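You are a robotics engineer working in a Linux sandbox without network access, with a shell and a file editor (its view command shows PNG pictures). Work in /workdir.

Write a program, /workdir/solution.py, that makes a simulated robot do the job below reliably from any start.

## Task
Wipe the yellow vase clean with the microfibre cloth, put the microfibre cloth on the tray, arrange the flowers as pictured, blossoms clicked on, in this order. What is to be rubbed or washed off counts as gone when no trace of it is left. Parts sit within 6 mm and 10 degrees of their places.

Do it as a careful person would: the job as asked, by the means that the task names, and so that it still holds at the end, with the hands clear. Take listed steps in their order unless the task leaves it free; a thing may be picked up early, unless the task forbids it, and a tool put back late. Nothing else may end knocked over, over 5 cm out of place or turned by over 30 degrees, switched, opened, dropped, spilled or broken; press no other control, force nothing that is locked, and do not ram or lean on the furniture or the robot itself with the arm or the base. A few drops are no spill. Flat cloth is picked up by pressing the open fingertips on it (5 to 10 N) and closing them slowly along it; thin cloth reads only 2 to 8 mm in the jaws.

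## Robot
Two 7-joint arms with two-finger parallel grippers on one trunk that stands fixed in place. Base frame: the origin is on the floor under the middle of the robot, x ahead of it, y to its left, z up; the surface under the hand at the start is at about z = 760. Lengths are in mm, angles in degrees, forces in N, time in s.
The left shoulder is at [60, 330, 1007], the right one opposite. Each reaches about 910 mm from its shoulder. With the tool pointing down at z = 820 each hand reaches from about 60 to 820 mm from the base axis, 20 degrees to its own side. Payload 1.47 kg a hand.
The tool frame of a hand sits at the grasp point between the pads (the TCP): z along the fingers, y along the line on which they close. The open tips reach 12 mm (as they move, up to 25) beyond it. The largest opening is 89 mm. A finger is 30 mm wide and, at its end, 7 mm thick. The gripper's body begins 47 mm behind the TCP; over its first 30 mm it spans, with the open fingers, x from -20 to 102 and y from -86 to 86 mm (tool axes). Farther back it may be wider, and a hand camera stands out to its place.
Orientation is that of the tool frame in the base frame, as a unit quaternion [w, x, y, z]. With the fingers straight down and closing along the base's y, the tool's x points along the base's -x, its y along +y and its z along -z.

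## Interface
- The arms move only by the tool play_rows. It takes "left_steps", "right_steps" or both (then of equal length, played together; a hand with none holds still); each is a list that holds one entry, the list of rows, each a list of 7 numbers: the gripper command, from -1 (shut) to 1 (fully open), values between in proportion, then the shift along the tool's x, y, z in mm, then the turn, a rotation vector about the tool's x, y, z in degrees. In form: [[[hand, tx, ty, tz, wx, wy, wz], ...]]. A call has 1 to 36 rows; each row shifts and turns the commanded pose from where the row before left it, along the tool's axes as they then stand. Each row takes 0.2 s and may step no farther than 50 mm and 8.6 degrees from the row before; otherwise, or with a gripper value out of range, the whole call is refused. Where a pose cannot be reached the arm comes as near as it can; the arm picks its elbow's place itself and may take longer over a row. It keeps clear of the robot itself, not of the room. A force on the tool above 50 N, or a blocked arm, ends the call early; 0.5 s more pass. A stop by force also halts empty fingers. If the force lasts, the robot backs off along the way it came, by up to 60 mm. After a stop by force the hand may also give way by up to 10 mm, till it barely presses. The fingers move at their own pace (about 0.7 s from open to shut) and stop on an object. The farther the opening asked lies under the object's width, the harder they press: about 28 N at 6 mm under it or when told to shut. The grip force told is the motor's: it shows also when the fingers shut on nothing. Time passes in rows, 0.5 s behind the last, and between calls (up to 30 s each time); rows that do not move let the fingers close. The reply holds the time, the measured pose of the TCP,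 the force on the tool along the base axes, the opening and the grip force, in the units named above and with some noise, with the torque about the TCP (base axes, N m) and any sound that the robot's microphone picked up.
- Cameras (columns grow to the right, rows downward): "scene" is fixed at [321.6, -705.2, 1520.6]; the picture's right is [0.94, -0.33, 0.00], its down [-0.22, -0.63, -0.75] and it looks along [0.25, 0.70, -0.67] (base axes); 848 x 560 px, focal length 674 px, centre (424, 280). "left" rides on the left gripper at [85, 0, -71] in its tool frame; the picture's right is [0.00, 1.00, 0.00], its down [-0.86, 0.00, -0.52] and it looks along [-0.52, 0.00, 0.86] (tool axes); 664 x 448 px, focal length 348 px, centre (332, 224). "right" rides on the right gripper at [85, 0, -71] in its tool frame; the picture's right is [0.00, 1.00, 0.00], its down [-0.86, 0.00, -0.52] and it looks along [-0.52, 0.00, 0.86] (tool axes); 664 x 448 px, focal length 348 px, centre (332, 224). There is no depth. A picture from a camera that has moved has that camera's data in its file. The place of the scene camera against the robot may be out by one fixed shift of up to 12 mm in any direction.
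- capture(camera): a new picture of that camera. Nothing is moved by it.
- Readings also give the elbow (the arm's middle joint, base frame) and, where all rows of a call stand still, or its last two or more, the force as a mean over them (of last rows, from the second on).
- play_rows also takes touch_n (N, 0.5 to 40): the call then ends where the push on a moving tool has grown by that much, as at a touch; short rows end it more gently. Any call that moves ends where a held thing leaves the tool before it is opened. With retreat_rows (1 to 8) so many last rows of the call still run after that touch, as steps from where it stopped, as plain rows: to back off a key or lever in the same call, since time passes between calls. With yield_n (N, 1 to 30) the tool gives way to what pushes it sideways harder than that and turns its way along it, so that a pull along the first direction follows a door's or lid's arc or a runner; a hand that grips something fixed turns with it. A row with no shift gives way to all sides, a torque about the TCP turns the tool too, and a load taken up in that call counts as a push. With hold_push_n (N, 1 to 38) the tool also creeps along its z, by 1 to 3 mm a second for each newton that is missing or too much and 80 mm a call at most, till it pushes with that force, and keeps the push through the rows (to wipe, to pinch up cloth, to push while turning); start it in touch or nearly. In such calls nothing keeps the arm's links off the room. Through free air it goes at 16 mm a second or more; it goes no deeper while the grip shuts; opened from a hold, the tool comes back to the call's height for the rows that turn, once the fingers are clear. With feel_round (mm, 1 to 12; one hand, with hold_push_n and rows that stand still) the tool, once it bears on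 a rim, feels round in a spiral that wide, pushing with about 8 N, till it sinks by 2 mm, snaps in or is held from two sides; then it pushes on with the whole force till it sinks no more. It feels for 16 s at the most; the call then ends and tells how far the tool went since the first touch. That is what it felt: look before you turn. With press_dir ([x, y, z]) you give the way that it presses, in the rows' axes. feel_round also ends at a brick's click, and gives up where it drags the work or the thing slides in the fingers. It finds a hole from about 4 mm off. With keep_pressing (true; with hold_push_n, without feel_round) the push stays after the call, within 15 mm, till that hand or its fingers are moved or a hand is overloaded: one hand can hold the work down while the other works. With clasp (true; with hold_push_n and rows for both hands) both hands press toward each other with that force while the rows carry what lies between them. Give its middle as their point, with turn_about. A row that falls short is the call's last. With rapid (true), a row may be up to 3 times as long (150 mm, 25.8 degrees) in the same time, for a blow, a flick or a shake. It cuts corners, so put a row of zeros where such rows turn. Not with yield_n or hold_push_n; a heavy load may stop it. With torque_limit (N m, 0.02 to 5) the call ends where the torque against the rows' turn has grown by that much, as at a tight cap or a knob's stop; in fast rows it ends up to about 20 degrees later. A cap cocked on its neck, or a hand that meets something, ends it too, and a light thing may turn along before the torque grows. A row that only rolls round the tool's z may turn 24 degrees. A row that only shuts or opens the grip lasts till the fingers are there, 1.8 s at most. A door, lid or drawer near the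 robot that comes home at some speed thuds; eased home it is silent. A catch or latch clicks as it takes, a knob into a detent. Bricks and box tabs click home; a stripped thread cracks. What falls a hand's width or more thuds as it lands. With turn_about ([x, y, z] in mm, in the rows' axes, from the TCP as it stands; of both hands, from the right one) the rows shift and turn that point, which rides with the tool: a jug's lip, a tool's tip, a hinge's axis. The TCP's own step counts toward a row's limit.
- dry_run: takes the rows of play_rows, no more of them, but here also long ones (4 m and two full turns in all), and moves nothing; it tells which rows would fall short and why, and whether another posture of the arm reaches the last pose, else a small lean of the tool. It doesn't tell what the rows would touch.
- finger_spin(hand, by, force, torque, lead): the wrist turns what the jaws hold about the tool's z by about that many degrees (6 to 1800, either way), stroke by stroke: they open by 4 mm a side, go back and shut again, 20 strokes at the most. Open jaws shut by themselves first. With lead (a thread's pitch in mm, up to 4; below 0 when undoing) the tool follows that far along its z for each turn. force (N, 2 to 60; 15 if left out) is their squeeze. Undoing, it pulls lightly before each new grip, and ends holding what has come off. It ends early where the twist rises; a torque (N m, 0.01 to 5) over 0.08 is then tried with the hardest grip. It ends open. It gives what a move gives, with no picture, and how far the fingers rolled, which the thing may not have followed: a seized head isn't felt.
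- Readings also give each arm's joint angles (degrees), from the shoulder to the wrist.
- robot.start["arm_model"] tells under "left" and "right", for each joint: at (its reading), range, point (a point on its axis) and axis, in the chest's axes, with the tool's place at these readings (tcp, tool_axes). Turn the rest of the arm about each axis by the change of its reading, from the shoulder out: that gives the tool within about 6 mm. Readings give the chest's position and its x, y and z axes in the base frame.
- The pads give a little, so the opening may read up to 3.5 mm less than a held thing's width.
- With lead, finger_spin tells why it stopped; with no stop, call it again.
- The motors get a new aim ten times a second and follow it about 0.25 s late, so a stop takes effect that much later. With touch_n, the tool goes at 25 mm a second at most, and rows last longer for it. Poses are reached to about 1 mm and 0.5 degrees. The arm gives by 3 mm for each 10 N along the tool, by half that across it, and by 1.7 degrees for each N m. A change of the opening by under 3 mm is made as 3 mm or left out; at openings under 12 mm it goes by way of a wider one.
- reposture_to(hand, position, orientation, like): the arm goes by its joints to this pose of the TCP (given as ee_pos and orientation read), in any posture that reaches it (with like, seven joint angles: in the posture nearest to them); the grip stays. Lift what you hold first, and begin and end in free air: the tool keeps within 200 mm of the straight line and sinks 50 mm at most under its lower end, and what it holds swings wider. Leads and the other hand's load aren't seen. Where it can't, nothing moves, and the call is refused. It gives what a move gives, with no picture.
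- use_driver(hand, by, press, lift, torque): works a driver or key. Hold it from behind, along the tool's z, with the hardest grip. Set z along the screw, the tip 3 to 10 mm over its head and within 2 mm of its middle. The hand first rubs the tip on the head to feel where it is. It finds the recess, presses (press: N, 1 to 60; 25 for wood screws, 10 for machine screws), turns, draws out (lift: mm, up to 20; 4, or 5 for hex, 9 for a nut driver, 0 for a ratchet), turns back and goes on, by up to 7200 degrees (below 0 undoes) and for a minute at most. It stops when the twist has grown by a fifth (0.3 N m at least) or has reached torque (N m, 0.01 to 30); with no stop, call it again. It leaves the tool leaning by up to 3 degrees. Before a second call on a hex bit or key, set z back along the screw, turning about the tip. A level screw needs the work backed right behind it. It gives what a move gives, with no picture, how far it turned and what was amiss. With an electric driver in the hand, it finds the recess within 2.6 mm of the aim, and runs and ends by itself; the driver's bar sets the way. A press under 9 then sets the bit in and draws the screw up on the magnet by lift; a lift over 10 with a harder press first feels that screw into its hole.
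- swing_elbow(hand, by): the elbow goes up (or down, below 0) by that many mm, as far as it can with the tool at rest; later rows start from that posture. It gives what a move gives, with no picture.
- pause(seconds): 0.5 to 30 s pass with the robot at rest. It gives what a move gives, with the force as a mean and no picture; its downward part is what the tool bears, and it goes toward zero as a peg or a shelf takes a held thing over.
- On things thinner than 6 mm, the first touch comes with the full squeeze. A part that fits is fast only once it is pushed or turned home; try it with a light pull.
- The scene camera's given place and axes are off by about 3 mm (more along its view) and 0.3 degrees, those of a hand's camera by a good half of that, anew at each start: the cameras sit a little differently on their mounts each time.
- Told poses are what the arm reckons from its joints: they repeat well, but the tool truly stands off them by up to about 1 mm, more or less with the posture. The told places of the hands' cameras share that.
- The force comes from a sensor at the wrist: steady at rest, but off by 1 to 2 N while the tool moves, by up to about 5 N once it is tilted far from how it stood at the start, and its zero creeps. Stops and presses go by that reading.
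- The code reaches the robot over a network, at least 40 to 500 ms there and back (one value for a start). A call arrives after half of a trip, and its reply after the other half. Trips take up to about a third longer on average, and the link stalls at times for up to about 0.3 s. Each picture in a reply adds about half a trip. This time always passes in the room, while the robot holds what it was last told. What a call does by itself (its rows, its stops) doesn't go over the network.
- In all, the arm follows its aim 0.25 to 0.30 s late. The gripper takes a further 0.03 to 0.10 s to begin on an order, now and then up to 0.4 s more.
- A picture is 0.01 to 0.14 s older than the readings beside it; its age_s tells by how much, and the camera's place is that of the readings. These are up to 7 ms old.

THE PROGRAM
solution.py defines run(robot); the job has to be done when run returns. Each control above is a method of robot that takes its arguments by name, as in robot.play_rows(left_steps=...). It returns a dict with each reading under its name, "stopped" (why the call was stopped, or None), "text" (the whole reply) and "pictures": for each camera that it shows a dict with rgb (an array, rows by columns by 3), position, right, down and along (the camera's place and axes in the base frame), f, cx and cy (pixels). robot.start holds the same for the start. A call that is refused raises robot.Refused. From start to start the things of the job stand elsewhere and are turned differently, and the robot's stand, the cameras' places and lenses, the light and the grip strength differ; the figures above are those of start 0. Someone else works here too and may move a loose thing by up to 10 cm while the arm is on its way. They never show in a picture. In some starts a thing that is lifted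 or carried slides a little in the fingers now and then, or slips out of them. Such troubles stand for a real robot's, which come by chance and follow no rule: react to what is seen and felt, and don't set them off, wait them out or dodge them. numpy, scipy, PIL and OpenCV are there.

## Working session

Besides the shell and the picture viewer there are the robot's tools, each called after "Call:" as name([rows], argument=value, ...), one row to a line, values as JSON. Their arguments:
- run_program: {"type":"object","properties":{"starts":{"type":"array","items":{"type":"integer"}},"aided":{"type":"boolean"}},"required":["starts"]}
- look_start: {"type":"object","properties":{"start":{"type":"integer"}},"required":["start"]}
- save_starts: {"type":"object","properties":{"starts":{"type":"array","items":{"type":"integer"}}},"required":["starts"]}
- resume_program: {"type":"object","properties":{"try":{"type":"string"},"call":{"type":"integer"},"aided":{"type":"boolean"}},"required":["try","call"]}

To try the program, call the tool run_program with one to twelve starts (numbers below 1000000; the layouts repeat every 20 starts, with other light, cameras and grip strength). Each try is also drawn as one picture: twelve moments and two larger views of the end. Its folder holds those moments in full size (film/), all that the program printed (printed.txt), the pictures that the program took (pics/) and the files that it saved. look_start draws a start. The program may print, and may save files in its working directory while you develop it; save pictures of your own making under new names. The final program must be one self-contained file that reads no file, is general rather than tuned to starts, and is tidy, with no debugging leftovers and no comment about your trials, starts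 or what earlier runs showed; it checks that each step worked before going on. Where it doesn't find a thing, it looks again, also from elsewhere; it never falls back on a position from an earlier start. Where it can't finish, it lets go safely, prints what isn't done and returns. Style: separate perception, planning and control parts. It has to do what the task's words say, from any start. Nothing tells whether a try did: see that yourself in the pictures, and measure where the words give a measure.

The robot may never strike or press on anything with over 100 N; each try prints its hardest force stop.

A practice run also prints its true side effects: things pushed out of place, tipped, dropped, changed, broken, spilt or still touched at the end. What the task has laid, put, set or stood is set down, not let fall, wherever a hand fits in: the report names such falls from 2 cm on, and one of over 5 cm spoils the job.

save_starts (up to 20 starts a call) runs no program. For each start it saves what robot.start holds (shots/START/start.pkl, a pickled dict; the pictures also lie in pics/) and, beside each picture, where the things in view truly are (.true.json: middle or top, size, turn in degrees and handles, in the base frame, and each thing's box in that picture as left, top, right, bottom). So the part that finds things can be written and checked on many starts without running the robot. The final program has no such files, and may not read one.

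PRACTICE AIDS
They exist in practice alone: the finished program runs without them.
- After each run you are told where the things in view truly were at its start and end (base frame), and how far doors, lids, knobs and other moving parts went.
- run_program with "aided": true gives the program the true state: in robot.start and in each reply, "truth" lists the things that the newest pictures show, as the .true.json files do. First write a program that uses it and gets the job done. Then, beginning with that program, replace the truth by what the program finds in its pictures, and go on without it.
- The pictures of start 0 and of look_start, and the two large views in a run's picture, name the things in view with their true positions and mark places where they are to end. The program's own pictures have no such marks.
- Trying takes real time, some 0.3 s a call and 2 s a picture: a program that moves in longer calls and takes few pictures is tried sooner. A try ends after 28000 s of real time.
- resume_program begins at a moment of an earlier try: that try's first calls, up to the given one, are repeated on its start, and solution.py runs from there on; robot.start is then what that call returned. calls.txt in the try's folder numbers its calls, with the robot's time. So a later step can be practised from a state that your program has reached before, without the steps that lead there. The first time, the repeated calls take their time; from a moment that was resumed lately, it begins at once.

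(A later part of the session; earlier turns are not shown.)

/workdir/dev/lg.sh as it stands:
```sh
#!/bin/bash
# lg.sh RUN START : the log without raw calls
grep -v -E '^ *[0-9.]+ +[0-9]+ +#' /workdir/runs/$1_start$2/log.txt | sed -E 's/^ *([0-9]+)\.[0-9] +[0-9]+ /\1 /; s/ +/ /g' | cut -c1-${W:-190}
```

Call:
run_program(starts=[141,142,143,149,150,152,108,116,118], aided=true)

```text
start 141: the program ran to its end; ended at 440 s after 365 calls; force stops 0; side effects: posy sprig3 is still touched; picture: runs/019_start141/film.png
truly, at the start (base frame, mm): microfibre cloth middle [770.0, 241.0, 775.0], its own corners [[716.0, 306.0, 768.0], [713.0, 297.0, 774.0], [705.0, 295.0, 780.0], [722.0, 306.0, 785.0]], 27% lying open; yellow vase middle [541.0, 154.0, 832.0], turned -95.0 degrees; tray top [805.0, 206.0, 765.0], turned -92.0 degrees; stem holder middle [458.0, -224.0, 794.0], turned -99.0 degrees; sprig middle [529.0, -32.0, 785.0], turned 154.0 degrees; sprig middle [650.0, -123.0, 788.0], turned 174.0 degrees; sprig middle [678.0, -225.0, 771.0], turned -47.0 degrees; sprig middle [631.0, -228.0, 774.0], turned -41.0 degrees; sprig middle [414.0, 61.0, 782.0], turned 89.0 degrees; white blossom middle [453.0, -10.0, 783.0], turned -156.0 degrees; pink blossom middle [559.0, 33.0, 771.0], turned 58.0 degrees; pink blossom middle [429.0, 109.0, 771.0], turned 2.0 degrees; pink blossom middle [380.0, -109.0, 771.0], turned -156.0 degrees; pink blossom middle [367.0, 46.0, 771.0], turned -73.0 degrees; flower stand middle [540.0, -90.0, 780.0], turned -90.0 degrees
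truly, at the end (base frame, mm): microfibre cloth middle [770.0, 241.0, 775.0], its own corners [[716.0, 306.0, 768.0], [713.0, 297.0, 774.0], [705.0, 295.0, 780.0], [722.0, 306.0, 785.0]], 27% lying open; yellow vase middle [543.0, 153.0, 832.0], turned -96.0 degrees; tray top [805.0, 206.0, 765.0], turned -92.0 degrees; stem holder middle [538.0, 157.0, 930.0], turned -46.0 degrees; sprig middle [565.0, 180.0, 966.0], turned 112.0 degrees; sprig middle [650.0, -123.0, 788.0], turned 174.0 degrees; sprig middle [677.0, -215.0, 782.0], turned 80.0 degrees; sprig middle [504.0, 187.0, 980.0], turned -13.0 degrees; sprig middle [535.0, 149.0, 986.0], turned 158.0 degrees; white blossom middle [453.0, -10.0, 783.0], turned -156.0 degrees; pink blossom middle [559.0, 33.0, 771.0], turned 58.0 degrees; pink blossom middle [429.0, 109.0, 771.0], turned 2.0 degrees; pink blossom middle [380.0, -109.0, 771.0], turned -156.0 degrees; pink blossom middle [367.0, 46.0, 771.0], turned -73.0 degrees; flower stand middle [540.0, -90.0, 780.0], turned -90.0 degrees; tray middle [805.0, 206.0, 772.0], turned -92.0 degrees
truly, parts that move: nozzle turns from 0 (shut) to 90 (open) degrees: 0 at the start, 0 to 0 on the way, 0 at the end

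start 142: the program ran to its end; ended at 329 s after 215 calls; force stops 0; side effects: posy sprig2 is still touched; picture: runs/019_start142/film.png
truly, at the start (base frame, mm): microfibre cloth middle [678.0, 249.0, 775.0], its own corners [[622.0, 312.0, 768.0], [619.0, 303.0, 774.0], [611.0, 301.0, 780.0], [627.0, 313.0, 785.0]], 28% lying open; yellow vase middle [432.0, 212.0, 832.0], turned -101.0 degrees; tray top [714.0, 215.0, 765.0], turned -90.0 degrees; stem holder middle [284.0, -107.0, 788.0], turned 51.0 degrees; sprig middle [318.0, 85.0, 776.0], turned 131.0 degrees; sprig middle [398.0, -182.0, 777.0], turned -136.0 degrees; sprig middle [571.0, -174.0, 771.0], turned 119.0 degrees; sprig middle [554.0, 173.0, 788.0], turned 66.0 degrees; sprig middle [424.0, -179.0, 791.0], turned -78.0 degrees; white blossom middle [297.0, 2.0, 769.0], turned -91.0 degrees; pink blossom middle [269.0, 58.0, 769.0], turned -128.0 degrees; pink blossom middle [431.0, -71.0, 783.0], turned -166.0 degrees; pink blossom middle [292.0, 150.0, 771.0], turned 157.0 degrees; pink blossom middle [500.0, -30.0, 783.0], turned -53.0 degrees; flower stand middle [440.0, -40.0, 780.0], turned -90.0 degrees; oleander posy leaflet middle [724.0, -176.0, 893.0], turned -91.0 degrees
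truly, at the end (base frame, mm): microfibre cloth middle [678.0, 249.0, 775.0], its own corners [[622.0, 312.0, 768.0], [619.0, 303.0, 774.0], [611.0, 301.0, 780.0], [627.0, 313.0, 785.0]], 28% lying open; yellow vase middle [432.0, 212.0, 832.0], turned -101.0 degrees; tray top [714.0, 215.0, 765.0], turned -90.0 degrees; stem holder middle [434.0, 211.0, 910.0], turned 135.0 degrees; sprig middle [318.0, 85.0, 776.0], turned 131.0 degrees; sprig middle [398.0, -182.0, 777.0], turned -136.0 degrees; sprig middle [433.0, 215.0, 1008.0], turned 101.0 degrees; sprig middle [554.0, 173.0, 788.0], turned 66.0 degrees; sprig middle [424.0, -179.0, 791.0], turned -78.0 degrees; white blossom middle [297.0, 2.0, 769.0], turned -91.0 degrees; pink blossom middle [269.0, 58.0, 769.0], turned -128.0 degrees; pink blossom middle [431.0, -71.0, 783.0], turned -166.0 degrees; pink blossom middle [292.0, 150.0, 771.0], turned 157.0 degrees; pink blossom middle [500.0, -30.0, 783.0], turned -53.0 degrees; flower stand middle [440.0, -40.0, 780.0], turned -90.0 degrees; spray head middle [827.0, 276.0, 890.0], turned -178.0 degrees
truly, parts that move: nozzle turns from 0 (shut) to 90 (open) degrees: 0 at the start, 0 to 0 on the way, 0 at the end

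start 143: the program ran to its end; ended at 310 s after 224 calls; force stops 0; side effects: posy sprig1 is still touched; picture: runs/019_start143/film.png
truly, at the start (base frame, mm): microfibre cloth middle [707.0, 73.0, 775.0], its own corners [[651.0, 137.0, 768.0], [649.0, 127.0, 774.0], [641.0, 125.0, 780.0], [657.0, 137.0, 785.0]], 27% lying open; yellow vase middle [469.0, 7.0, 832.0], turned -78.0 degrees; tray top [743.0, 39.0, 765.0], turned -90.0 degrees; stem holder middle [394.0, -324.0, 800.0], turned 106.0 degrees; sprig middle [532.0, -133.0, 793.0], turned -44.0 degrees; sprig middle [505.0, -439.0, 773.0], turned -54.0 degrees; sprig middle [617.0, -109.0, 775.0], turned 66.0 degrees; sprig middle [472.0, -307.0, 785.0], turned 47.0 degrees; sprig middle [368.0, -69.0, 772.0], turned 27.0 degrees; white blossom middle [522.0, -125.0, 772.0], turned -116.0 degrees; pink blossom middle [373.0, 2.0, 771.0], turned -79.0 degrees; pink blossom middle [325.0, -143.0, 771.0], turned 60.0 degrees; pink blossom middle [538.0, -240.0, 783.0], turned 112.0 degrees; pink blossom middle [448.0, -365.0, 771.0], turned 4.0 degrees; flower stand middle [490.0, -240.0, 780.0], turned -90.0 degrees
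truly, at the end (base frame, mm): microfibre cloth middle [707.0, 73.0, 775.0], its own corners [[651.0, 137.0, 768.0], [649.0, 127.0, 774.0], [641.0, 125.0, 780.0], [657.0, 137.0, 785.0]], 27% lying open; yellow vase middle [469.0, 7.0, 832.0], turned -78.0 degrees; tray top [743.0, 39.0, 765.0], turned -90.0 degrees; stem holder middle [471.0, 7.0, 910.0], turned 135.0 degrees; sprig middle [532.0, -133.0, 793.0], turned -44.0 degrees; sprig middle [472.0, 7.0, 1011.0], turned -38.0 degrees; sprig middle [617.0, -109.0, 775.0], turned 66.0 degrees; sprig middle [472.0, -307.0, 785.0], turned 47.0 degrees; sprig middle [480.0, 223.0, 772.0], turned 124.0 degrees; white blossom middle [522.0, -125.0, 772.0], turned -116.0 degrees; pink blossom middle [373.0, 2.0, 771.0], turned -79.0 degrees; pink blossom middle [325.0, -143.0, 771.0], turned 60.0 degrees; pink blossom middle [538.0, -240.0, 783.0], turned 112.0 degrees; pink blossom middle [448.0, -365.0, 771.0], turned 4.0 degrees; flower stand middle [490.0, -240.0, 780.0], turned -90.0 degrees; spray head middle [856.0, 100.0, 890.0], turned -178.0 degrees
truly, parts that move: nozzle turns from 0 (shut) to 90 (open) degrees: 0 at the start, 0 to 0 on the way, 0 at the end

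start 149: the program ran to its end; ended at 105 s after 51 calls; force stops 0; side effects: none; picture: runs/019_start149/film.png
truly, at the start (base frame, mm): microfibre cloth middle [628.0, 199.0, 775.0], its own corners [[572.0, 262.0, 768.0], [569.0, 253.0, 774.0], [561.0, 251.0, 780.0], [577.0, 263.0, 785.0]], 28% lying open; yellow vase middle [382.0, 163.0, 832.0], turned -89.0 degrees; tray top [664.0, 165.0, 765.0], turned -90.0 degrees; stem holder middle [227.0, -148.0, 788.0], turned -103.0 degrees; sprig middle [264.0, 71.0, 773.0], turned 10.0 degrees; sprig middle [560.0, -51.0, 776.0], turned -21.0 degrees; sprig middle [482.0, -245.0, 773.0], turned -51.0 degrees; sprig middle [286.0, -217.0, 773.0], turned 111.0 degrees; sprig middle [369.0, -244.0, 771.0], turned -134.0 degrees; white blossom middle [360.0, -267.0, 769.0], turned 14.0 degrees; pink blossom middle [421.0, -83.0, 783.0], turned -111.0 degrees; pink blossom middle [329.0, -19.0, 783.0], turned -137.0 degrees; pink blossom middle [263.0, 20.0, 771.0], turned -92.0 degrees; pink blossom middle [443.0, 57.0, 771.0], turned 38.0 degrees; flower stand middle [390.0, -90.0, 780.0], turned -90.0 degrees; oleander posy leaflet middle [687.0, -220.0, 893.0], turned -86.0 degrees
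truly, at the end (base frame, mm): microfibre cloth middle [628.0, 199.0, 775.0], its own corners [[572.0, 262.0, 768.0], [569.0, 253.0, 774.0], [561.0, 251.0, 780.0], [577.0, 263.0, 785.0]], 28% lying open; yellow vase middle [382.0, 163.0, 832.0], turned -89.0 degrees; tray top [664.0, 165.0, 765.0], turned -90.0 degrees; stem holder middle [227.0, -148.0, 788.0], turned -103.0 degrees; sprig middle [264.0, 71.0, 773.0], turned 10.0 degrees; sprig middle [560.0, -51.0, 776.0], turned -21.0 degrees; sprig middle [482.0, -245.0, 773.0], turned -51.0 degrees; sprig middle [286.0, -217.0, 773.0], turned 111.0 degrees; sprig middle [369.0, -244.0, 771.0], turned -134.0 degrees; white blossom middle [360.0, -267.0, 769.0], turned 14.0 degrees; pink blossom middle [421.0, -83.0, 783.0], turned -111.0 degrees; pink blossom middle [329.0, -19.0, 783.0], turned -137.0 degrees; pink blossom middle [263.0, 20.0, 771.0], turned -92.0 degrees; pink blossom middle [443.0, 57.0, 771.0], turned 38.0 degrees; flower stand middle [390.0, -90.0, 780.0], turned -90.0 degrees
truly, parts that move: nozzle turns from 0 (shut) to 90 (open) degrees: 0 at the start, 0 to 0 on the way, 0 at the end

start 150: the program ran to its end; ended at 1101 s after 818 calls; force stops 0; side effects: none; picture: runs/019_start150/film.png
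truly, at the start (base frame, mm): microfibre cloth middle [728.0, 199.0, 775.0], its own corners [[672.0, 262.0, 768.0], [669.0, 253.0, 774.0], [661.0, 251.0, 780.0], [677.0, 262.0, 785.0]], 28% lying open; yellow vase middle [502.0, 141.0, 832.0], turned -87.0 degrees; tray top [764.0, 165.0, 765.0], turned -90.0 degrees; stem holder middle [405.0, -250.0, 788.0], turned 29.0 degrees; sprig middle [328.0, 17.0, 772.0], turned -11.0 degrees; sprig middle [590.0, -127.0, 780.0], turned -119.0 degrees; sprig middle [586.0, -181.0, 785.0], turned 80.0 degrees; sprig middle [558.0, 45.0, 777.0], turned -178.0 degrees; sprig middle [300.0, -133.0, 773.0], turned 171.0 degrees; white blossom middle [399.0, 116.0, 771.0], turned 70.0 degrees; pink blossom middle [453.0, -71.0, 783.0], turned -152.0 degrees; pink blossom middle [341.0, -187.0, 771.0], turned 143.0 degrees; pink blossom middle [528.0, -224.0, 771.0], turned 7.0 degrees; pink blossom middle [619.0, -16.0, 771.0], turned 8.0 degrees; flower stand middle [490.0, -90.0, 780.0], turned -90.0 degrees
truly, at the end (base frame, mm): microfibre cloth middle [728.0, 199.0, 775.0], its own corners [[672.0, 262.0, 768.0], [669.0, 253.0, 774.0], [661.0, 251.0, 780.0], [677.0, 262.0, 785.0]], 28% lying open; yellow vase middle [502.0, 141.0, 832.0], turned -87.0 degrees; tray top [764.0, 165.0, 765.0], turned -90.0 degrees; stem holder middle [503.0, 141.0, 910.0], turned 45.0 degrees; sprig middle [530.0, 167.0, 943.0], turned -57.0 degrees; sprig middle [476.0, 167.0, 942.0], turned -121.0 degrees; sprig middle [504.0, 145.0, 967.0], turned 88.0 degrees; sprig middle [478.0, 115.0, 943.0], turned 88.0 degrees; sprig middle [530.0, 113.0, 942.0], turned -51.0 degrees; white blossom middle [504.0, 148.0, 1029.0], turned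 78.0 degrees; pink blossom middle [546.0, 185.0, 1001.0], turned -112.0 degrees; pink blossom middle [462.0, 94.0, 1000.0], turned -72.0 degrees; pink blossom middle [549.0, 97.0, 999.0], turned 4.0 degrees; pink blossom middle [460.0, 187.0, 1000.0], turned 59.0 degrees; tray middle [764.0, 165.0, 772.0], turned -90.0 degrees; spray bottle middle [879.0, 226.0, 853.0], turned -178.0 degrees
truly, parts that move: nozzle turns from 0 (shut) to 90 (open) degrees: 0 at the start, 0 to 0 on the way, 0 at the end

start 152: the program ran to its end; ended at 214 s after 176 calls; force stops 0; side effects: posy sprig0 is still touched; picture: runs/019_start152/film.png
truly, at the start (base frame, mm): microfibre cloth middle [778.0, 49.0, 775.0], its own corners [[722.0, 112.0, 768.0], [719.0, 103.0, 774.0], [711.0, 101.0, 780.0], [727.0, 112.0, 785.0]], 28% lying open; yellow vase middle [554.0, 5.0, 832.0], turned -86.0 degrees; tray top [814.0, 15.0, 765.0], turned -90.0 degrees; stem holder middle [476.0, -411.0, 788.0], turned -157.0 degrees; sprig middle [532.0, -386.0, 775.0], turned 48.0 degrees; sprig middle [651.0, -222.0, 785.0], turned -138.0 degrees; sprig middle [717.0, -370.0, 773.0], turned -172.0 degrees; sprig middle [567.0, -305.0, 785.0], turned -83.0 degrees; sprig middle [390.0, -111.0, 773.0], turned -29.0 degrees; white blossom middle [384.0, -232.0, 771.0], turned -138.0 degrees; pink blossom middle [457.0, -280.0, 783.0], turned 135.0 degrees; pink blossom middle [422.0, -15.0, 771.0], turned 6.0 degrees; pink blossom middle [597.0, -252.0, 783.0], turned 154.0 degrees; pink blossom middle [355.0, -142.0, 771.0], turned -18.0 degrees; flower stand middle [540.0, -240.0, 780.0], turned -90.0 degrees
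truly, at the end (base frame, mm): microfibre cloth middle [778.0, 49.0, 775.0], its own corners [[722.0, 112.0, 768.0], [719.0, 103.0, 774.0], [711.0, 101.0, 780.0], [727.0, 112.0, 785.0]], 28% lying open; yellow vase middle [554.0, 5.0, 832.0], turned -86.0 degrees; tray top [814.0, 15.0, 765.0], turned -90.0 degrees; stem holder middle [556.0, 5.0, 910.0], turned -134.0 degrees; sprig middle [551.0, 5.0, 1003.0], turned 9.0 degrees; sprig middle [651.0, -222.0, 785.0], turned -138.0 degrees; sprig middle [717.0, -370.0, 773.0], turned -172.0 degrees; sprig middle [567.0, -305.0, 785.0], turned -83.0 degrees; sprig middle [390.0, -111.0, 773.0], turned -29.0 degrees; white blossom middle [384.0, -232.0, 771.0], turned -138.0 degrees; pink blossom middle [457.0, -280.0, 783.0], turned 135.0 degrees; pink blossom middle [422.0, -15.0, 771.0], turned 6.0 degrees; pink blossom middle [597.0, -252.0, 783.0], turned 154.0 degrees; pink blossom middle [355.0, -142.0, 771.0], turned -18.0 degrees; flower stand middle [540.0, -240.0, 780.0], turned -90.0 degrees; spray head middle [927.0, 76.0, 890.0], turned -178.0 degrees
truly, parts that move: nozzle turns from 0 (shut) to 90 (open) degrees: 0 at the start, 0 to 0 on the way, 0 at the end

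start 108: the program ran to its end; ended at 894 s after 689 calls; force stops 0; side effects: none; picture: runs/019_start108/film.png
truly, at the start (base frame, mm): microfibre cloth middle [611.0, 212.0, 775.0], its own corners [[556.0, 277.0, 768.0], [553.0, 267.0, 774.0], [545.0, 265.0, 780.0], [561.0, 277.0, 785.0]], 27% lying open; yellow vase middle [375.0, 127.0, 832.0], turned -95.0 degrees; tray top [646.0, 179.0, 765.0], turned -91.0 degrees; stem holder middle [228.0, -204.0, 788.0], turned 81.0 degrees; sprig middle [232.0, -121.0, 775.0], turned 124.0 degrees; sprig middle [482.0, -127.0, 794.0], turned -13.0 degrees; sprig middle [465.0, -60.0, 784.0], turned 147.0 degrees; sprig middle [391.0, -64.0, 792.0], turned 94.0 degrees; sprig middle [442.0, -276.0, 773.0], turned 68.0 degrees; white blossom middle [313.0, -232.0, 771.0], turned 143.0 degrees; pink blossom middle [445.0, -244.0, 771.0], turned -10.0 degrees; pink blossom middle [331.0, -151.0, 783.0], turned -107.0 degrees; pink blossom middle [349.0, -53.0, 783.0], turned -49.0 degrees; pink blossom middle [207.0, 0.0, 771.0], turned -150.0 degrees; flower stand middle [390.0, -90.0, 780.0], turned -90.0 degrees; oleander posy leaflet middle [711.0, -206.0, 893.0], turned -95.0 degrees
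truly, at the end (base frame, mm): microfibre cloth middle [611.0, 212.0, 775.0], its own corners [[556.0, 277.0, 768.0], [553.0, 267.0, 774.0], [545.0, 265.0, 780.0], [561.0, 277.0, 785.0]], 27% lying open; yellow vase middle [375.0, 127.0, 832.0], turned -95.0 degrees; tray top [646.0, 179.0, 765.0], turned -91.0 degrees; stem holder middle [375.0, 129.0, 910.0], turned 137.0 degrees; sprig middle [402.0, 104.0, 943.0], turned -179.0 degrees; sprig middle [402.0, 157.0, 942.0], turned 13.0 degrees; sprig middle [350.0, 102.0, 943.0], turned 87.0 degrees; sprig middle [373.0, 127.0, 967.0], turned -72.0 degrees; white blossom middle [369.0, 128.0, 1029.0], turned 174.0 degrees; pink blossom middle [423.0, 88.0, 1000.0], turned 43.0 degrees; pink blossom middle [419.0, 175.0, 1000.0], turned -14.0 degrees
truly, parts that move: nozzle turns from 0 (shut) to 90 (open) degrees: 0 at the start, 0 to 0 on the way, 0 at the end

start 116: the program ran to its end; ended at 324 s after 277 calls; force stops 0; side effects: none; picture: runs/019_start116/film.png
truly, at the start (base frame, mm): microfibre cloth middle [660.0, 216.0, 775.0], its own corners [[600.0, 276.0, 768.0], [598.0, 266.0, 774.0], [590.0, 264.0, 780.0], [606.0, 277.0, 785.0]], 27% lying open; yellow vase middle [433.0, 135.0, 832.0], turned -83.0 degrees; tray top [697.0, 184.0, 765.0], turned -87.0 degrees; stem holder middle [290.0, -218.0, 788.0], turned 73.0 degrees; sprig middle [528.0, -19.0, 831.0], turned -90.0 degrees; sprig middle [528.0, -89.0, 831.0], turned -90.0 degrees; sprig middle [595.0, -89.0, 773.0], turned -142.0 degrees; sprig middle [477.0, -36.0, 785.0], turned 89.0 degrees; sprig middle [447.0, -289.0, 773.0], turned 26.0 degrees; white blossom middle [461.0, -179.0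, 783.0], turned 77.0 degrees; pink blossom middle [406.0, 39.0, 771.0], turned -73.0 degrees; pink blossom middle [286.0, 15.0, 771.0], turned -65.0 degrees; pink blossom middle [331.0, 78.0, 771.0], turned -105.0 degrees; pink blossom middle [268.0, -76.0, 771.0], turned 3.0 degrees; flower stand middle [440.0, -90.0, 780.0], turned -90.0 degrees; oleander posy leaflet middle [744.0, -199.0, 893.0], turned -90.0 degrees
truly, at the end (base frame, mm): microfibre cloth middle [660.0, 216.0, 775.0], its own corners [[600.0, 276.0, 768.0], [598.0, 266.0, 774.0], [590.0, 264.0, 780.0], [606.0, 277.0, 785.0]], 27% lying open; yellow vase middle [433.0, 135.0, 832.0], turned -82.0 degrees; stem holder middle [435.0, 134.0, 910.0], turned 131.0 degrees; sprig middle [528.0, -18.0, 831.0], turned -89.0 degrees; sprig middle [532.0, -89.0, 831.0], turned -84.0 degrees; sprig middle [435.0, 135.0, 967.0], turned -151.0 degrees; sprig middle [477.0, -36.0, 785.0], turned 89.0 degrees; sprig middle [463.0, 158.0, 943.0], turned -17.0 degrees; white blossom middle [461.0, -180.0, 783.0], turned 77.0 degrees; pink blossom middle [406.0, 39.0, 771.0], turned -73.0 degrees; pink blossom middle [286.0, 15.0, 771.0], turned -65.0 degrees; pink blossom middle [331.0, 78.0, 771.0], turned -105.0 degrees; pink blossom middle [268.0, -76.0, 771.0], turned 3.0 degrees; flower stand middle [440.0, -90.0, 780.0], turned -90.0 degrees; oleander posy leaflet middle [744.0, -199.0, 893.0], turned -90.0 degrees; tray middle [697.0, 184.0, 772.0], turned -87.0 degrees
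truly, parts that move: nozzle turns from 0 (shut) to 90 (open) degrees: 0 at the start, 0 to 0 on the way, 0 at the end

start 118: the program ran to its end; ended at 404 s after 319 calls; force stops 0; side effects: none; picture: runs/019_start118/film.png
truly, at the start (base frame, mm): microfibre cloth middle [678.0, 99.0, 775.0], its own corners [[622.0, 162.0, 768.0], [619.0, 153.0, 774.0], [611.0, 151.0, 780.0], [627.0, 163.0, 785.0]], 28% lying open; yellow vase middle [436.0, 50.0, 832.0], turned -91.0 degrees; tray top [714.0, 65.0, 765.0], turned -90.0 degrees; stem holder middle [406.0, -271.0, 800.0], turned 66.0 degrees; sprig middle [621.0, -132.0, 773.0], turned 95.0 degrees; sprig middle [535.0, -218.0, 781.0], turned -66.0 degrees; sprig middle [510.0, -299.0, 780.0], turned -146.0 degrees; sprig middle [267.0, -219.0, 772.0], turned 160.0 degrees; sprig middle [285.0, -61.0, 773.0], turned 15.0 degrees; white blossom middle [278.0, -307.0, 771.0], turned -176.0 degrees; pink blossom middle [353.0, -104.0, 783.0], turned 74.0 degrees; pink blossom middle [471.0, -66.0, 771.0], turned 124.0 degrees; pink blossom middle [261.0, -163.0, 771.0], turned -174.0 degrees; pink blossom middle [401.0, -359.0, 771.0], turned 167.0 degrees; flower stand middle [440.0, -190.0, 780.0], turned -90.0 degrees; oleander posy leaflet middle [760.0, -299.0, 893.0], turned -90.0 degrees
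truly, at the end (base frame, mm): microfibre cloth middle [678.0, 99.0, 775.0], its own corners [[622.0, 162.0, 768.0], [619.0, 153.0, 774.0], [611.0, 151.0, 780.0], [627.0, 163.0, 785.0]], 28% lying open; yellow vase middle [458.0, 113.0, 832.0], turned -93.0 degrees; tray top [714.0, 65.0, 765.0], turned -90.0 degrees; stem holder middle [400.0, 20.0, 788.0], turned 89.0 degrees; sprig middle [621.0, -132.0, 773.0], turned 95.0 degrees; sprig middle [535.0, -218.0, 781.0], turned -66.0 degrees; sprig middle [510.0, -299.0, 780.0], turned -146.0 degrees; sprig middle [267.0, -219.0, 772.0], turned 160.0 degrees; sprig middle [285.0, -61.0, 773.0], turned 15.0 degrees; white blossom middle [278.0, -307.0, 771.0], turned -176.0 degrees; pink blossom middle [353.0, -104.0, 783.0], turned 74.0 degrees; pink blossom middle [471.0, -66.0, 771.0], turned 124.0 degrees; pink blossom middle [261.0, -163.0, 771.0], turned -174.0 degrees; pink blossom middle [401.0, -359.0, 771.0], turned 167.0 degrees
truly, parts that move: nozzle turns from 0 (shut) to 90 (open) degrees: 0 at the start, 0 to 0 on the way, 0 at the end; trigger turns from 0 (shut) to 22 (open) degrees: -0 at the start, -0 to -0 on the way, -0 at the end
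```

```bash
cd /workdir; for s in 149 118; do echo "=== $s"; W=170 dev/lg.sh 019 $s | head -60; done
```

```text
=== 149
0 SURVEY
33 survey -> ho 0.40 sp 0.53 sp 0.52 sp 0.44 sp 0.40 sp 0.38 sp 0.26 wh 0.35 wh 0.33 pi 0.45 pi 0.38 pi 0.33 pi 0.34
33 PICK holder None
33 pick -> l tube36 c0.8 [224, -152, 831] t4 a0
74 PRINT Trouble: the left hand does not arrive.
76 PICK holder None
76 pick -> l tube36 c0.4 [224, -152, 831] t4 a0
80 PRINT Trouble: the left hand does not arrive.
82 PICK holder None
82 pick -> l tube36 c0.4 [224, -152, 831] t4 a0
87 PRINT Trouble: the left hand does not arrive.
88 PICK holder None
88 pick -> l tube36 c0.4 [224, -152, 831] t4 a0
93 PRINT Trouble: the left hand does not arrive.
94 PICK holder None
94 pick -> l tube36 c0.4 [224, -152, 831] t4 a0
99 PRINT Trouble: the left hand does not arrive.
100 PICK holder None
100 pick -> l tube36 c0.4 [224, -152, 831] t4 a0
105 PRINT Trouble: the left hand does not arrive.
105 ENOUGH
105 END
=== 118
0 SURVEY
27 survey -> ho 0.62 sp 0.50 sp 0.46 sp 0.40 sp 0.60 sp 0.60 sp 0.42 wh 0.40 wh 0.20 pi 0.54 pi 0.49 pi 0.55 pi 0.42
27 PICK holder None
27 pick -> r tube36 c4.7 [406, -271, 838] t1 a0
64 relocate -> fit0 holder 0.77 [ 404. -270. 801.] err [-1.9 0.6 0.7] tilt 1/0
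64 pick -> r tube36 c4.5 [403, -271, 839] t1 a0
69 touch -> False 0.43 
71 seize -> right tube 13.2
72 SET_DOWN right
79 touch -> True 7.85 
81 PICK holder None
81 pick -> r tube36 c4.5 [400, 20, 828] t0 a0
88 relocate -> fit1 holder 0.52 [399. 21. 788.] err [-2.1 -0.6 0.5] tilt 1/0
88 pick -> r tube36 c4.5 [398, 21, 826] t1 a0
93 touch -> False 0.25 
94 seize -> right tube 13.2
96 SET_DOWN right
100 touch -> True 17.28 
102 PICK holder None
102 pick -> r tube36 c4.5 [401, 20, 837] t0 a0
109 relocate -> fit2 holder 0.55 [399. 20. 788.] err [-1.4 0.6 0.5] tilt 1/0
109 pick -> r tube36 c4.5 [398, 19, 826] t1 a0
114 touch -> True 9.31 
114 PRINT Trouble: the right fingers meet something on their way.
115 PICK holder None
115 pick -> r tube36 c4.7 [398, 19, 826] t1 a0
124 relocate -> fit3 holder 0.78 [400. 19. 788.] err [ 0.2 -0.2 0.5] tilt 1/0
124 pick -> r tube36 c4.5 [401, 18, 826] t1 a0
129 touch -> False 0.55 
130 seize -> right tube 13.2
132 SET_DOWN right
136 touch -> True 6.66 
139 PICK holder None
139 pick -> r tube36 c4.5 [400, 20, 827] t0 a0
145 relocate -> fit4 holder 0.78 [400. 20. 789.] err [-0. 0. 0.5] tilt 1/0
145 pick -> r tube36 c4.5 [400, 19, 826] t1 a0
151 touch -> False 0.35 
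152 seize -> right tube 13.2
153 SET_DOWN right
158 touch -> True 6.94 
161 PICK holder None
161 pick -> r tube36 c4.5 [401, 20, 827] t0 a0
167 relocate -> fit5 holder 0.78 [400. 20. 789.] err [-0.9 0.1 0.6] tilt 1/0
167 pick -> r tube36 c4.5 [401, 19, 827] t1 a0
172 touch -> False 0.55 
174 seize -> right tube 13.2
175 SET_DOWN right
180 touch -> True 7.24 
182 PICK holder None
182 pick -> r tube36 c4.5 [400, 20, 827] t0 a0
189 relocate -> fit6 holder 0.79 [400. 20. 789.] err [-0.2 -0.9 0.5] tilt 1/0
189 pick -> r tube36 c4.5 [400, 19, 826] t1 a0
194 touch -> False 0.6 
195 seize -> right tube 13.2
197 SET_DOWN right
201 touch -> True 6.83 
203 PICK holder None
203 pick -> r tube36 c4.5 [400, 20, 827] t0 a0
210 relocate -> fit7 holder 0.78 [400. 20. 789.] err [-0.7 -0.5 0.6] tilt 1/0
210 pick -> r tube36 c4.5 [401, 19, 827] t1 a0
```

```bash
cd /workdir; for s in 152 142; do echo "=== $s"; W=160 dev/lg.sh 019 $s | head -70; done
```

```text
=== 152
0 SURVEY
27 survey -> ho 0.66 sp 0.63 sp 0.62 sp 0.60 sp 0.51 sp 0.65 wh 0.59 wh 0.21 pi 0.58 pi 0.51 pi 0.55
27 PICK holder None
27 pick -> r tube36 c0.5 [478, -412, 829] t2 a0
52 relocate -> fit0 holder 0.75 [ 479. -411. 790.] err [2.7 0.2 1.9] tilt 1/0
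52 pick -> r tube36 c0.2 [478, -411, 828] t1 a0
57 touch -> False 0.43 
58 seize -> right tube 13.1
61 SEAT None r c0.2 [555, 3, 948] t0 
69 fit1 find_held Pholder 5@16 0.59 d [-1.9, -1.0, 0.2] [-0.1, -1.0, 0.3] err [2.2 1.5 2.1] tilt 2/1
69 fit2 seat VASE_LOOK 5@16 0.36 d [3.8, 1.1, 0.0] [3.8, 1.1, 0.0] err [ 5.1 -0.8 0. ] tilt 0/0
74 touch -> True 8.19 
81 fit3 seat Pholder 3@19 0.75 d [-0.5, 0.3, -1.0] [-1.8, 0.3, -1.1] err [1.9 1.3 1.1] tilt 2/0
81 PICK sprig 0
81 pick -> r stem22 c2.2 [563, -396, 787] t0 a79
91 relocate -> fit4 sprig 0.70 [ 535. -383. 774.] err [ 2.5 0.7 -0.7] tilt 80/79
91 pick -> r stem22 c2.0 [565, -396, 787] t0 a80
95 touch -> False 0.13 
96 seize -> right stem 4.9
98 HAND_OVER r c0.1 [508, -310, 861] t20 l c0.6 [461, -229, 894] t60 
112 fit5 hand_over BUD_LOOK 4@27 0.58 d [0.6, -3.5, -2.5] [7.1, -8.3, 8.7] err [ 5.5 -6.9 2.5] tilt 53/59
116 touch -> False 0.36 
118 seize -> left bud 11.5
126 PLANT 0 l c0.4 [558, 5, 1036] t0 
132 fit6 find_held STEM_LOOK 4@31 0.54 d [-7.5, 0.9, -0.3] [0.1, -0.5, -0.0] err [ 3.4 -0.8 -5.2] tilt 4/6
132 fit7 near Pholder 4@31 0.78 d [-4.0, -1.5, -0.5] [-4.0, -1.5, -0.5] err [-1.4 -0. 0.6] tilt 0/0
135 touch -> True 30.41 
136 PRINT Trouble: the sprig does not find its seat.
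138 PLANT 0 l c0.0 [553, 4, 1036] t4 
146 fit8 find_held STEM_LOOK 5@36 0.55 d [0.1, 0.3, -0.5] [-0.8, -0.1, -0.5] err [ 3.7 -0.4 -3.8] tilt 1/10
146 fit9 near Pholder 5@36 0.79 d [-0.2, 0.1, -0.5] [-0.2, 0.1, -0.5] err [-1.6 0. 0.1] tilt 0/0
151 touch -> True 19.67 
152 PRINT Trouble: the sprig does not find its seat.
155 PLANT 0 l c0.0 [554, 3, 1035] t4 
163 fit10 find_held STEM_LOOK 5@41 0.54 d [0.3, 0.3, -0.5] [-0.8, 0.3, -0.6] err [ 3.6 -1.1 -3.2] tilt 0/9
163 fit11 near Pholder 5@41 0.79 d [0.0, 0.2, -0.4] [0.0, 0.2, -0.4] err [-1.6 0.2 -0.3] tilt 0/0
166 touch -> True 30.95 
167 PRINT Trouble: the sprig does not find its seat.
170 PLANT 0 l c0.0 [555, 3, 1034] t3 
177 fit12 find_held STEM_LOOK 5@46 0.55 d [-0.2, 0.7, 0.1] [0.1, 0.2, 0.2] err [ 3.8 -0.9 -3.9] tilt 0/8
177 fit13 near Pholder 5@46 0.79 d [0.2, 0.5, -0.1] [0.2, 0.5, -0.1] err [-1.3 -0.3 -0.4] tilt 0/0
181 touch -> True 19.73 
182 PRINT Trouble: the sprig does not find its seat.
184 PLANT 0 l c0.0 [555, 4, 1034] t3 
191 fit14 find_held STEM_LOOK 5@51 0.55 d [-1.6, -0.7, -0.1] [-0.1, -0.4, -0.0] err [ 4.2 -1.1 -2.3] tilt 1/8
191 fit15 near Pholder 5@51 0.79 d [0.0, 0.2, -0.2] [0.0, 0.2, -0.2] err [-1.3 -0.1 -0.6] tilt 0/0
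196 touch -> True 20.07 
197 PRINT Trouble: the sprig does not find its seat.
200 PLANT 0 l c0.0 [555, 4, 1034] t4 
207 fit16 find_held STEM_LOOK 5@56 0.55 d [-1.0, -0.0, -0.6] [-0.9, -0.6, -0.6] err [ 3.4 -0.5 -3.6] tilt 1/7
207 fit17 near Pholder 5@56 0.79 d [0.1, -0.0, -0.1] [0.1, -0.0, -0.1] err [-1.2 -0.1 -0.7] tilt 0/0
212 touch -> True 20.56 
214 PRINT Trouble: the sprig does not find its seat.
214 ENOUGH
214 END
=== 142
0 SURVEY
32 survey -> ho 0.70 sp 0.68 sp 0.63 sp 0.64 sp 0.63 sp 0.57 wh 0.56 wh 0.19 pi 0.64 pi 0.66 pi 0.63 pi 0.41
32 PICK holder None
32 pick -> l tube36 c0.6 [284, -107, 828] t1 a0
68 relocate -> fit0 holder 0.75 [ 283. -109. 790.] err [-0.9 -1.7 1.7] tilt 0/0
68 pick -> l tube36 c0.2 [283, -109, 828] t0 a0
74 touch -> False 0.43 
75 seize -> left tube 13.2
79 SEAT None l c0.2 [431, 207, 948] t0 
90 fit1 find_held Pholder 5@16 0.58 d [-3.1, 1.8, -0.2] [-1.0, 1.5, -0.1] err [ 0. -0.9 2.2] tilt 2/0
90 fit2 seat VASE_LOOK 5@16 0.39 d [3.2, 0.6, 0.0] [3.2, 0.6, 0.0] err [ 1.9 -4. 0. ] tilt 0/0
95 touch -> True 7.58 
103 fit3 seat Pholder 3@19 0.77 d [-0.7, 0.0, -0.8] [-1.8, 0.0, -0.8] err [-0.4 -1.6 0.8] tilt 1/0
103 PICK sprig 0
103 pick -> r stem22 c2.3 [545, -195, 787] t0 a80
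121 relocate -> fit4 sprig 0.63 [ 572. -175. 772.] err [ 0.8 -1.3 0.8] tilt 81/81
121 pick -> r stem22 c2.1 [546, -195, 787] t0 a81
126 touch -> False 0.29 
128 seize -> right stem 4.8
129 HAND_OVER r c0.2 [560, 165, 862] t21 l c0.7 [560, 259, 894] t60 
142 fit5 hand_over BUD_LOOK 4@27 0.51 d [0.4, -3.3, 1.6] [10.1, 2.3, -10.7] err [ 6.8 -0.7 -4. ] tilt 67/60
142 SET_DOWN right
153 touch -> True 5.5 
156 PRINT Trouble: the bud is not made out in the hand.
156 PICK sprig 0
156 pick -> r stem22 c2.2 [415, -325, 787] t0 a80
165 relocate -> fit6 sprig 0.64 [ 401. -297. 772.] err [1.8 0.2 1.4] tilt 81/81
165 pick -> r stem22 c2.2 [417, -325, 787] t0 a81
171 touch -> False 0.25 
173 seize -> right stem 4.8
174 HAND_OVER r c0.2 [472, -311, 862] t21 l c1.0 [519, -229, 894] t60 
192 fit7 hand_over BUD_LOOK 4@35 0.52 d [-2.7, -3.2, -1.9] [1.4, -7.3, 0.3] err [-0.6 -7.9 1.9] tilt 58/60
192 SET_DOWN right
202 touch -> True 6.25 
205 PRINT Trouble: the bud is not made out in the hand.
205 PICK sprig 0
205 pick -> r stem22 c2.0 [415, -325, 786] t0 a80
214 relocate -> fit8 sprig 0.65 [ 401. -295. 772.] err [2.8 0.7 0.7] tilt 81/81
214 pick -> r stem22 c2.2 [416, -324, 787] t0 a81
220 touch -> False 0.55 
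221 seize -> right stem 4.8
223 HAND_OVER r c0.2 [472, -311, 862] t21 l c1.0 [519, -229, 894] t60 
239 fit9 hand_over BUD_LOOK 4@43 0.54 d [-1.2, -1.9, -4.5] [-0.2, -6.7, 1.4] err [-0.8 -6.5 0. ] tilt 56/60
245 touch -> False 3.75 
247 seize -> left bud 11.6
256 PLANT 0 l c0.3 [433, 210, 1034] t0 
266 fit10 find_held STEM_LOOK 5@48 0.58 d [-3.5, 2.9, 0.8] [2.8, 0.2, 1.0] err [ 1.6 -4.3 -5.9] tilt 3/3
266 fit11 near Pholder 5@48 0.77 d [-0.9, 0.1, -0.3] [-0.9, 0.1, -0.3] err [-0.7 -1.4 0.5] tilt 0/0
270 touch -> True 30.27 
271 PRINT Trouble: the sprig does not find its seat.
274 PLANT 0 l c0.0 [430, 213, 1035] t4 
285 fit12 find_held STEM_LOOK 5@53 0.58 d [0.6, 0.1, 0.3] [0.7, 0.2, 0.3] err [ 1.7 -4.7 -5.6] tilt 0/6
285 fit13 near Pholder 5@53 0.77 d [-0.1, 0.1, -0.2] [-0.1, 0.1, -0.2] err [-0.7 -1.3 0.3] tilt 0/0
289 touch -> True 29.41 
290 PRINT Trouble: the sprig does not find its seat.
293 PLANT 0 l c0.0 [430, 214, 1035] t4 
304 fit14 find_held STEM_LOOK 5@58 0.58 d [-0.3, -0.0, -0.4] [-0.1, 0.1, -0.4] err [ 1.4 -5.1 -5.3] tilt 0/6
304 fit15 near Pholder 5@58 0.77 d [0.3, 0.3, -0.2] [0.3, 0.3, -0.2] err [-0.5 -1. 0.1] tilt 0/0
308 touch -> True 29.97 
309 PRINT Trouble: the sprig does not find its seat.
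312 PLANT 0 l c0.0 [430, 214, 1034] t4 
323 fit16 find_held STEM_LOOK 5@63 0.59 d [-0.4, -0.7, -0.0] [-0.2, 1.0, -0.1] err [ 1.2 -5.5 -5.9] tilt 1/6
323 fit17 near Pholder 5@63 0.77 d [0.1, -0.1, 0.0] [0.1, -0.1, 0.0] err [-0.4 -1.1 0.2] tilt 0/0
327 touch -> True 30.58 
328 PRINT Trouble: the sprig does not find its seat.
328 ENOUGH
328 END
```

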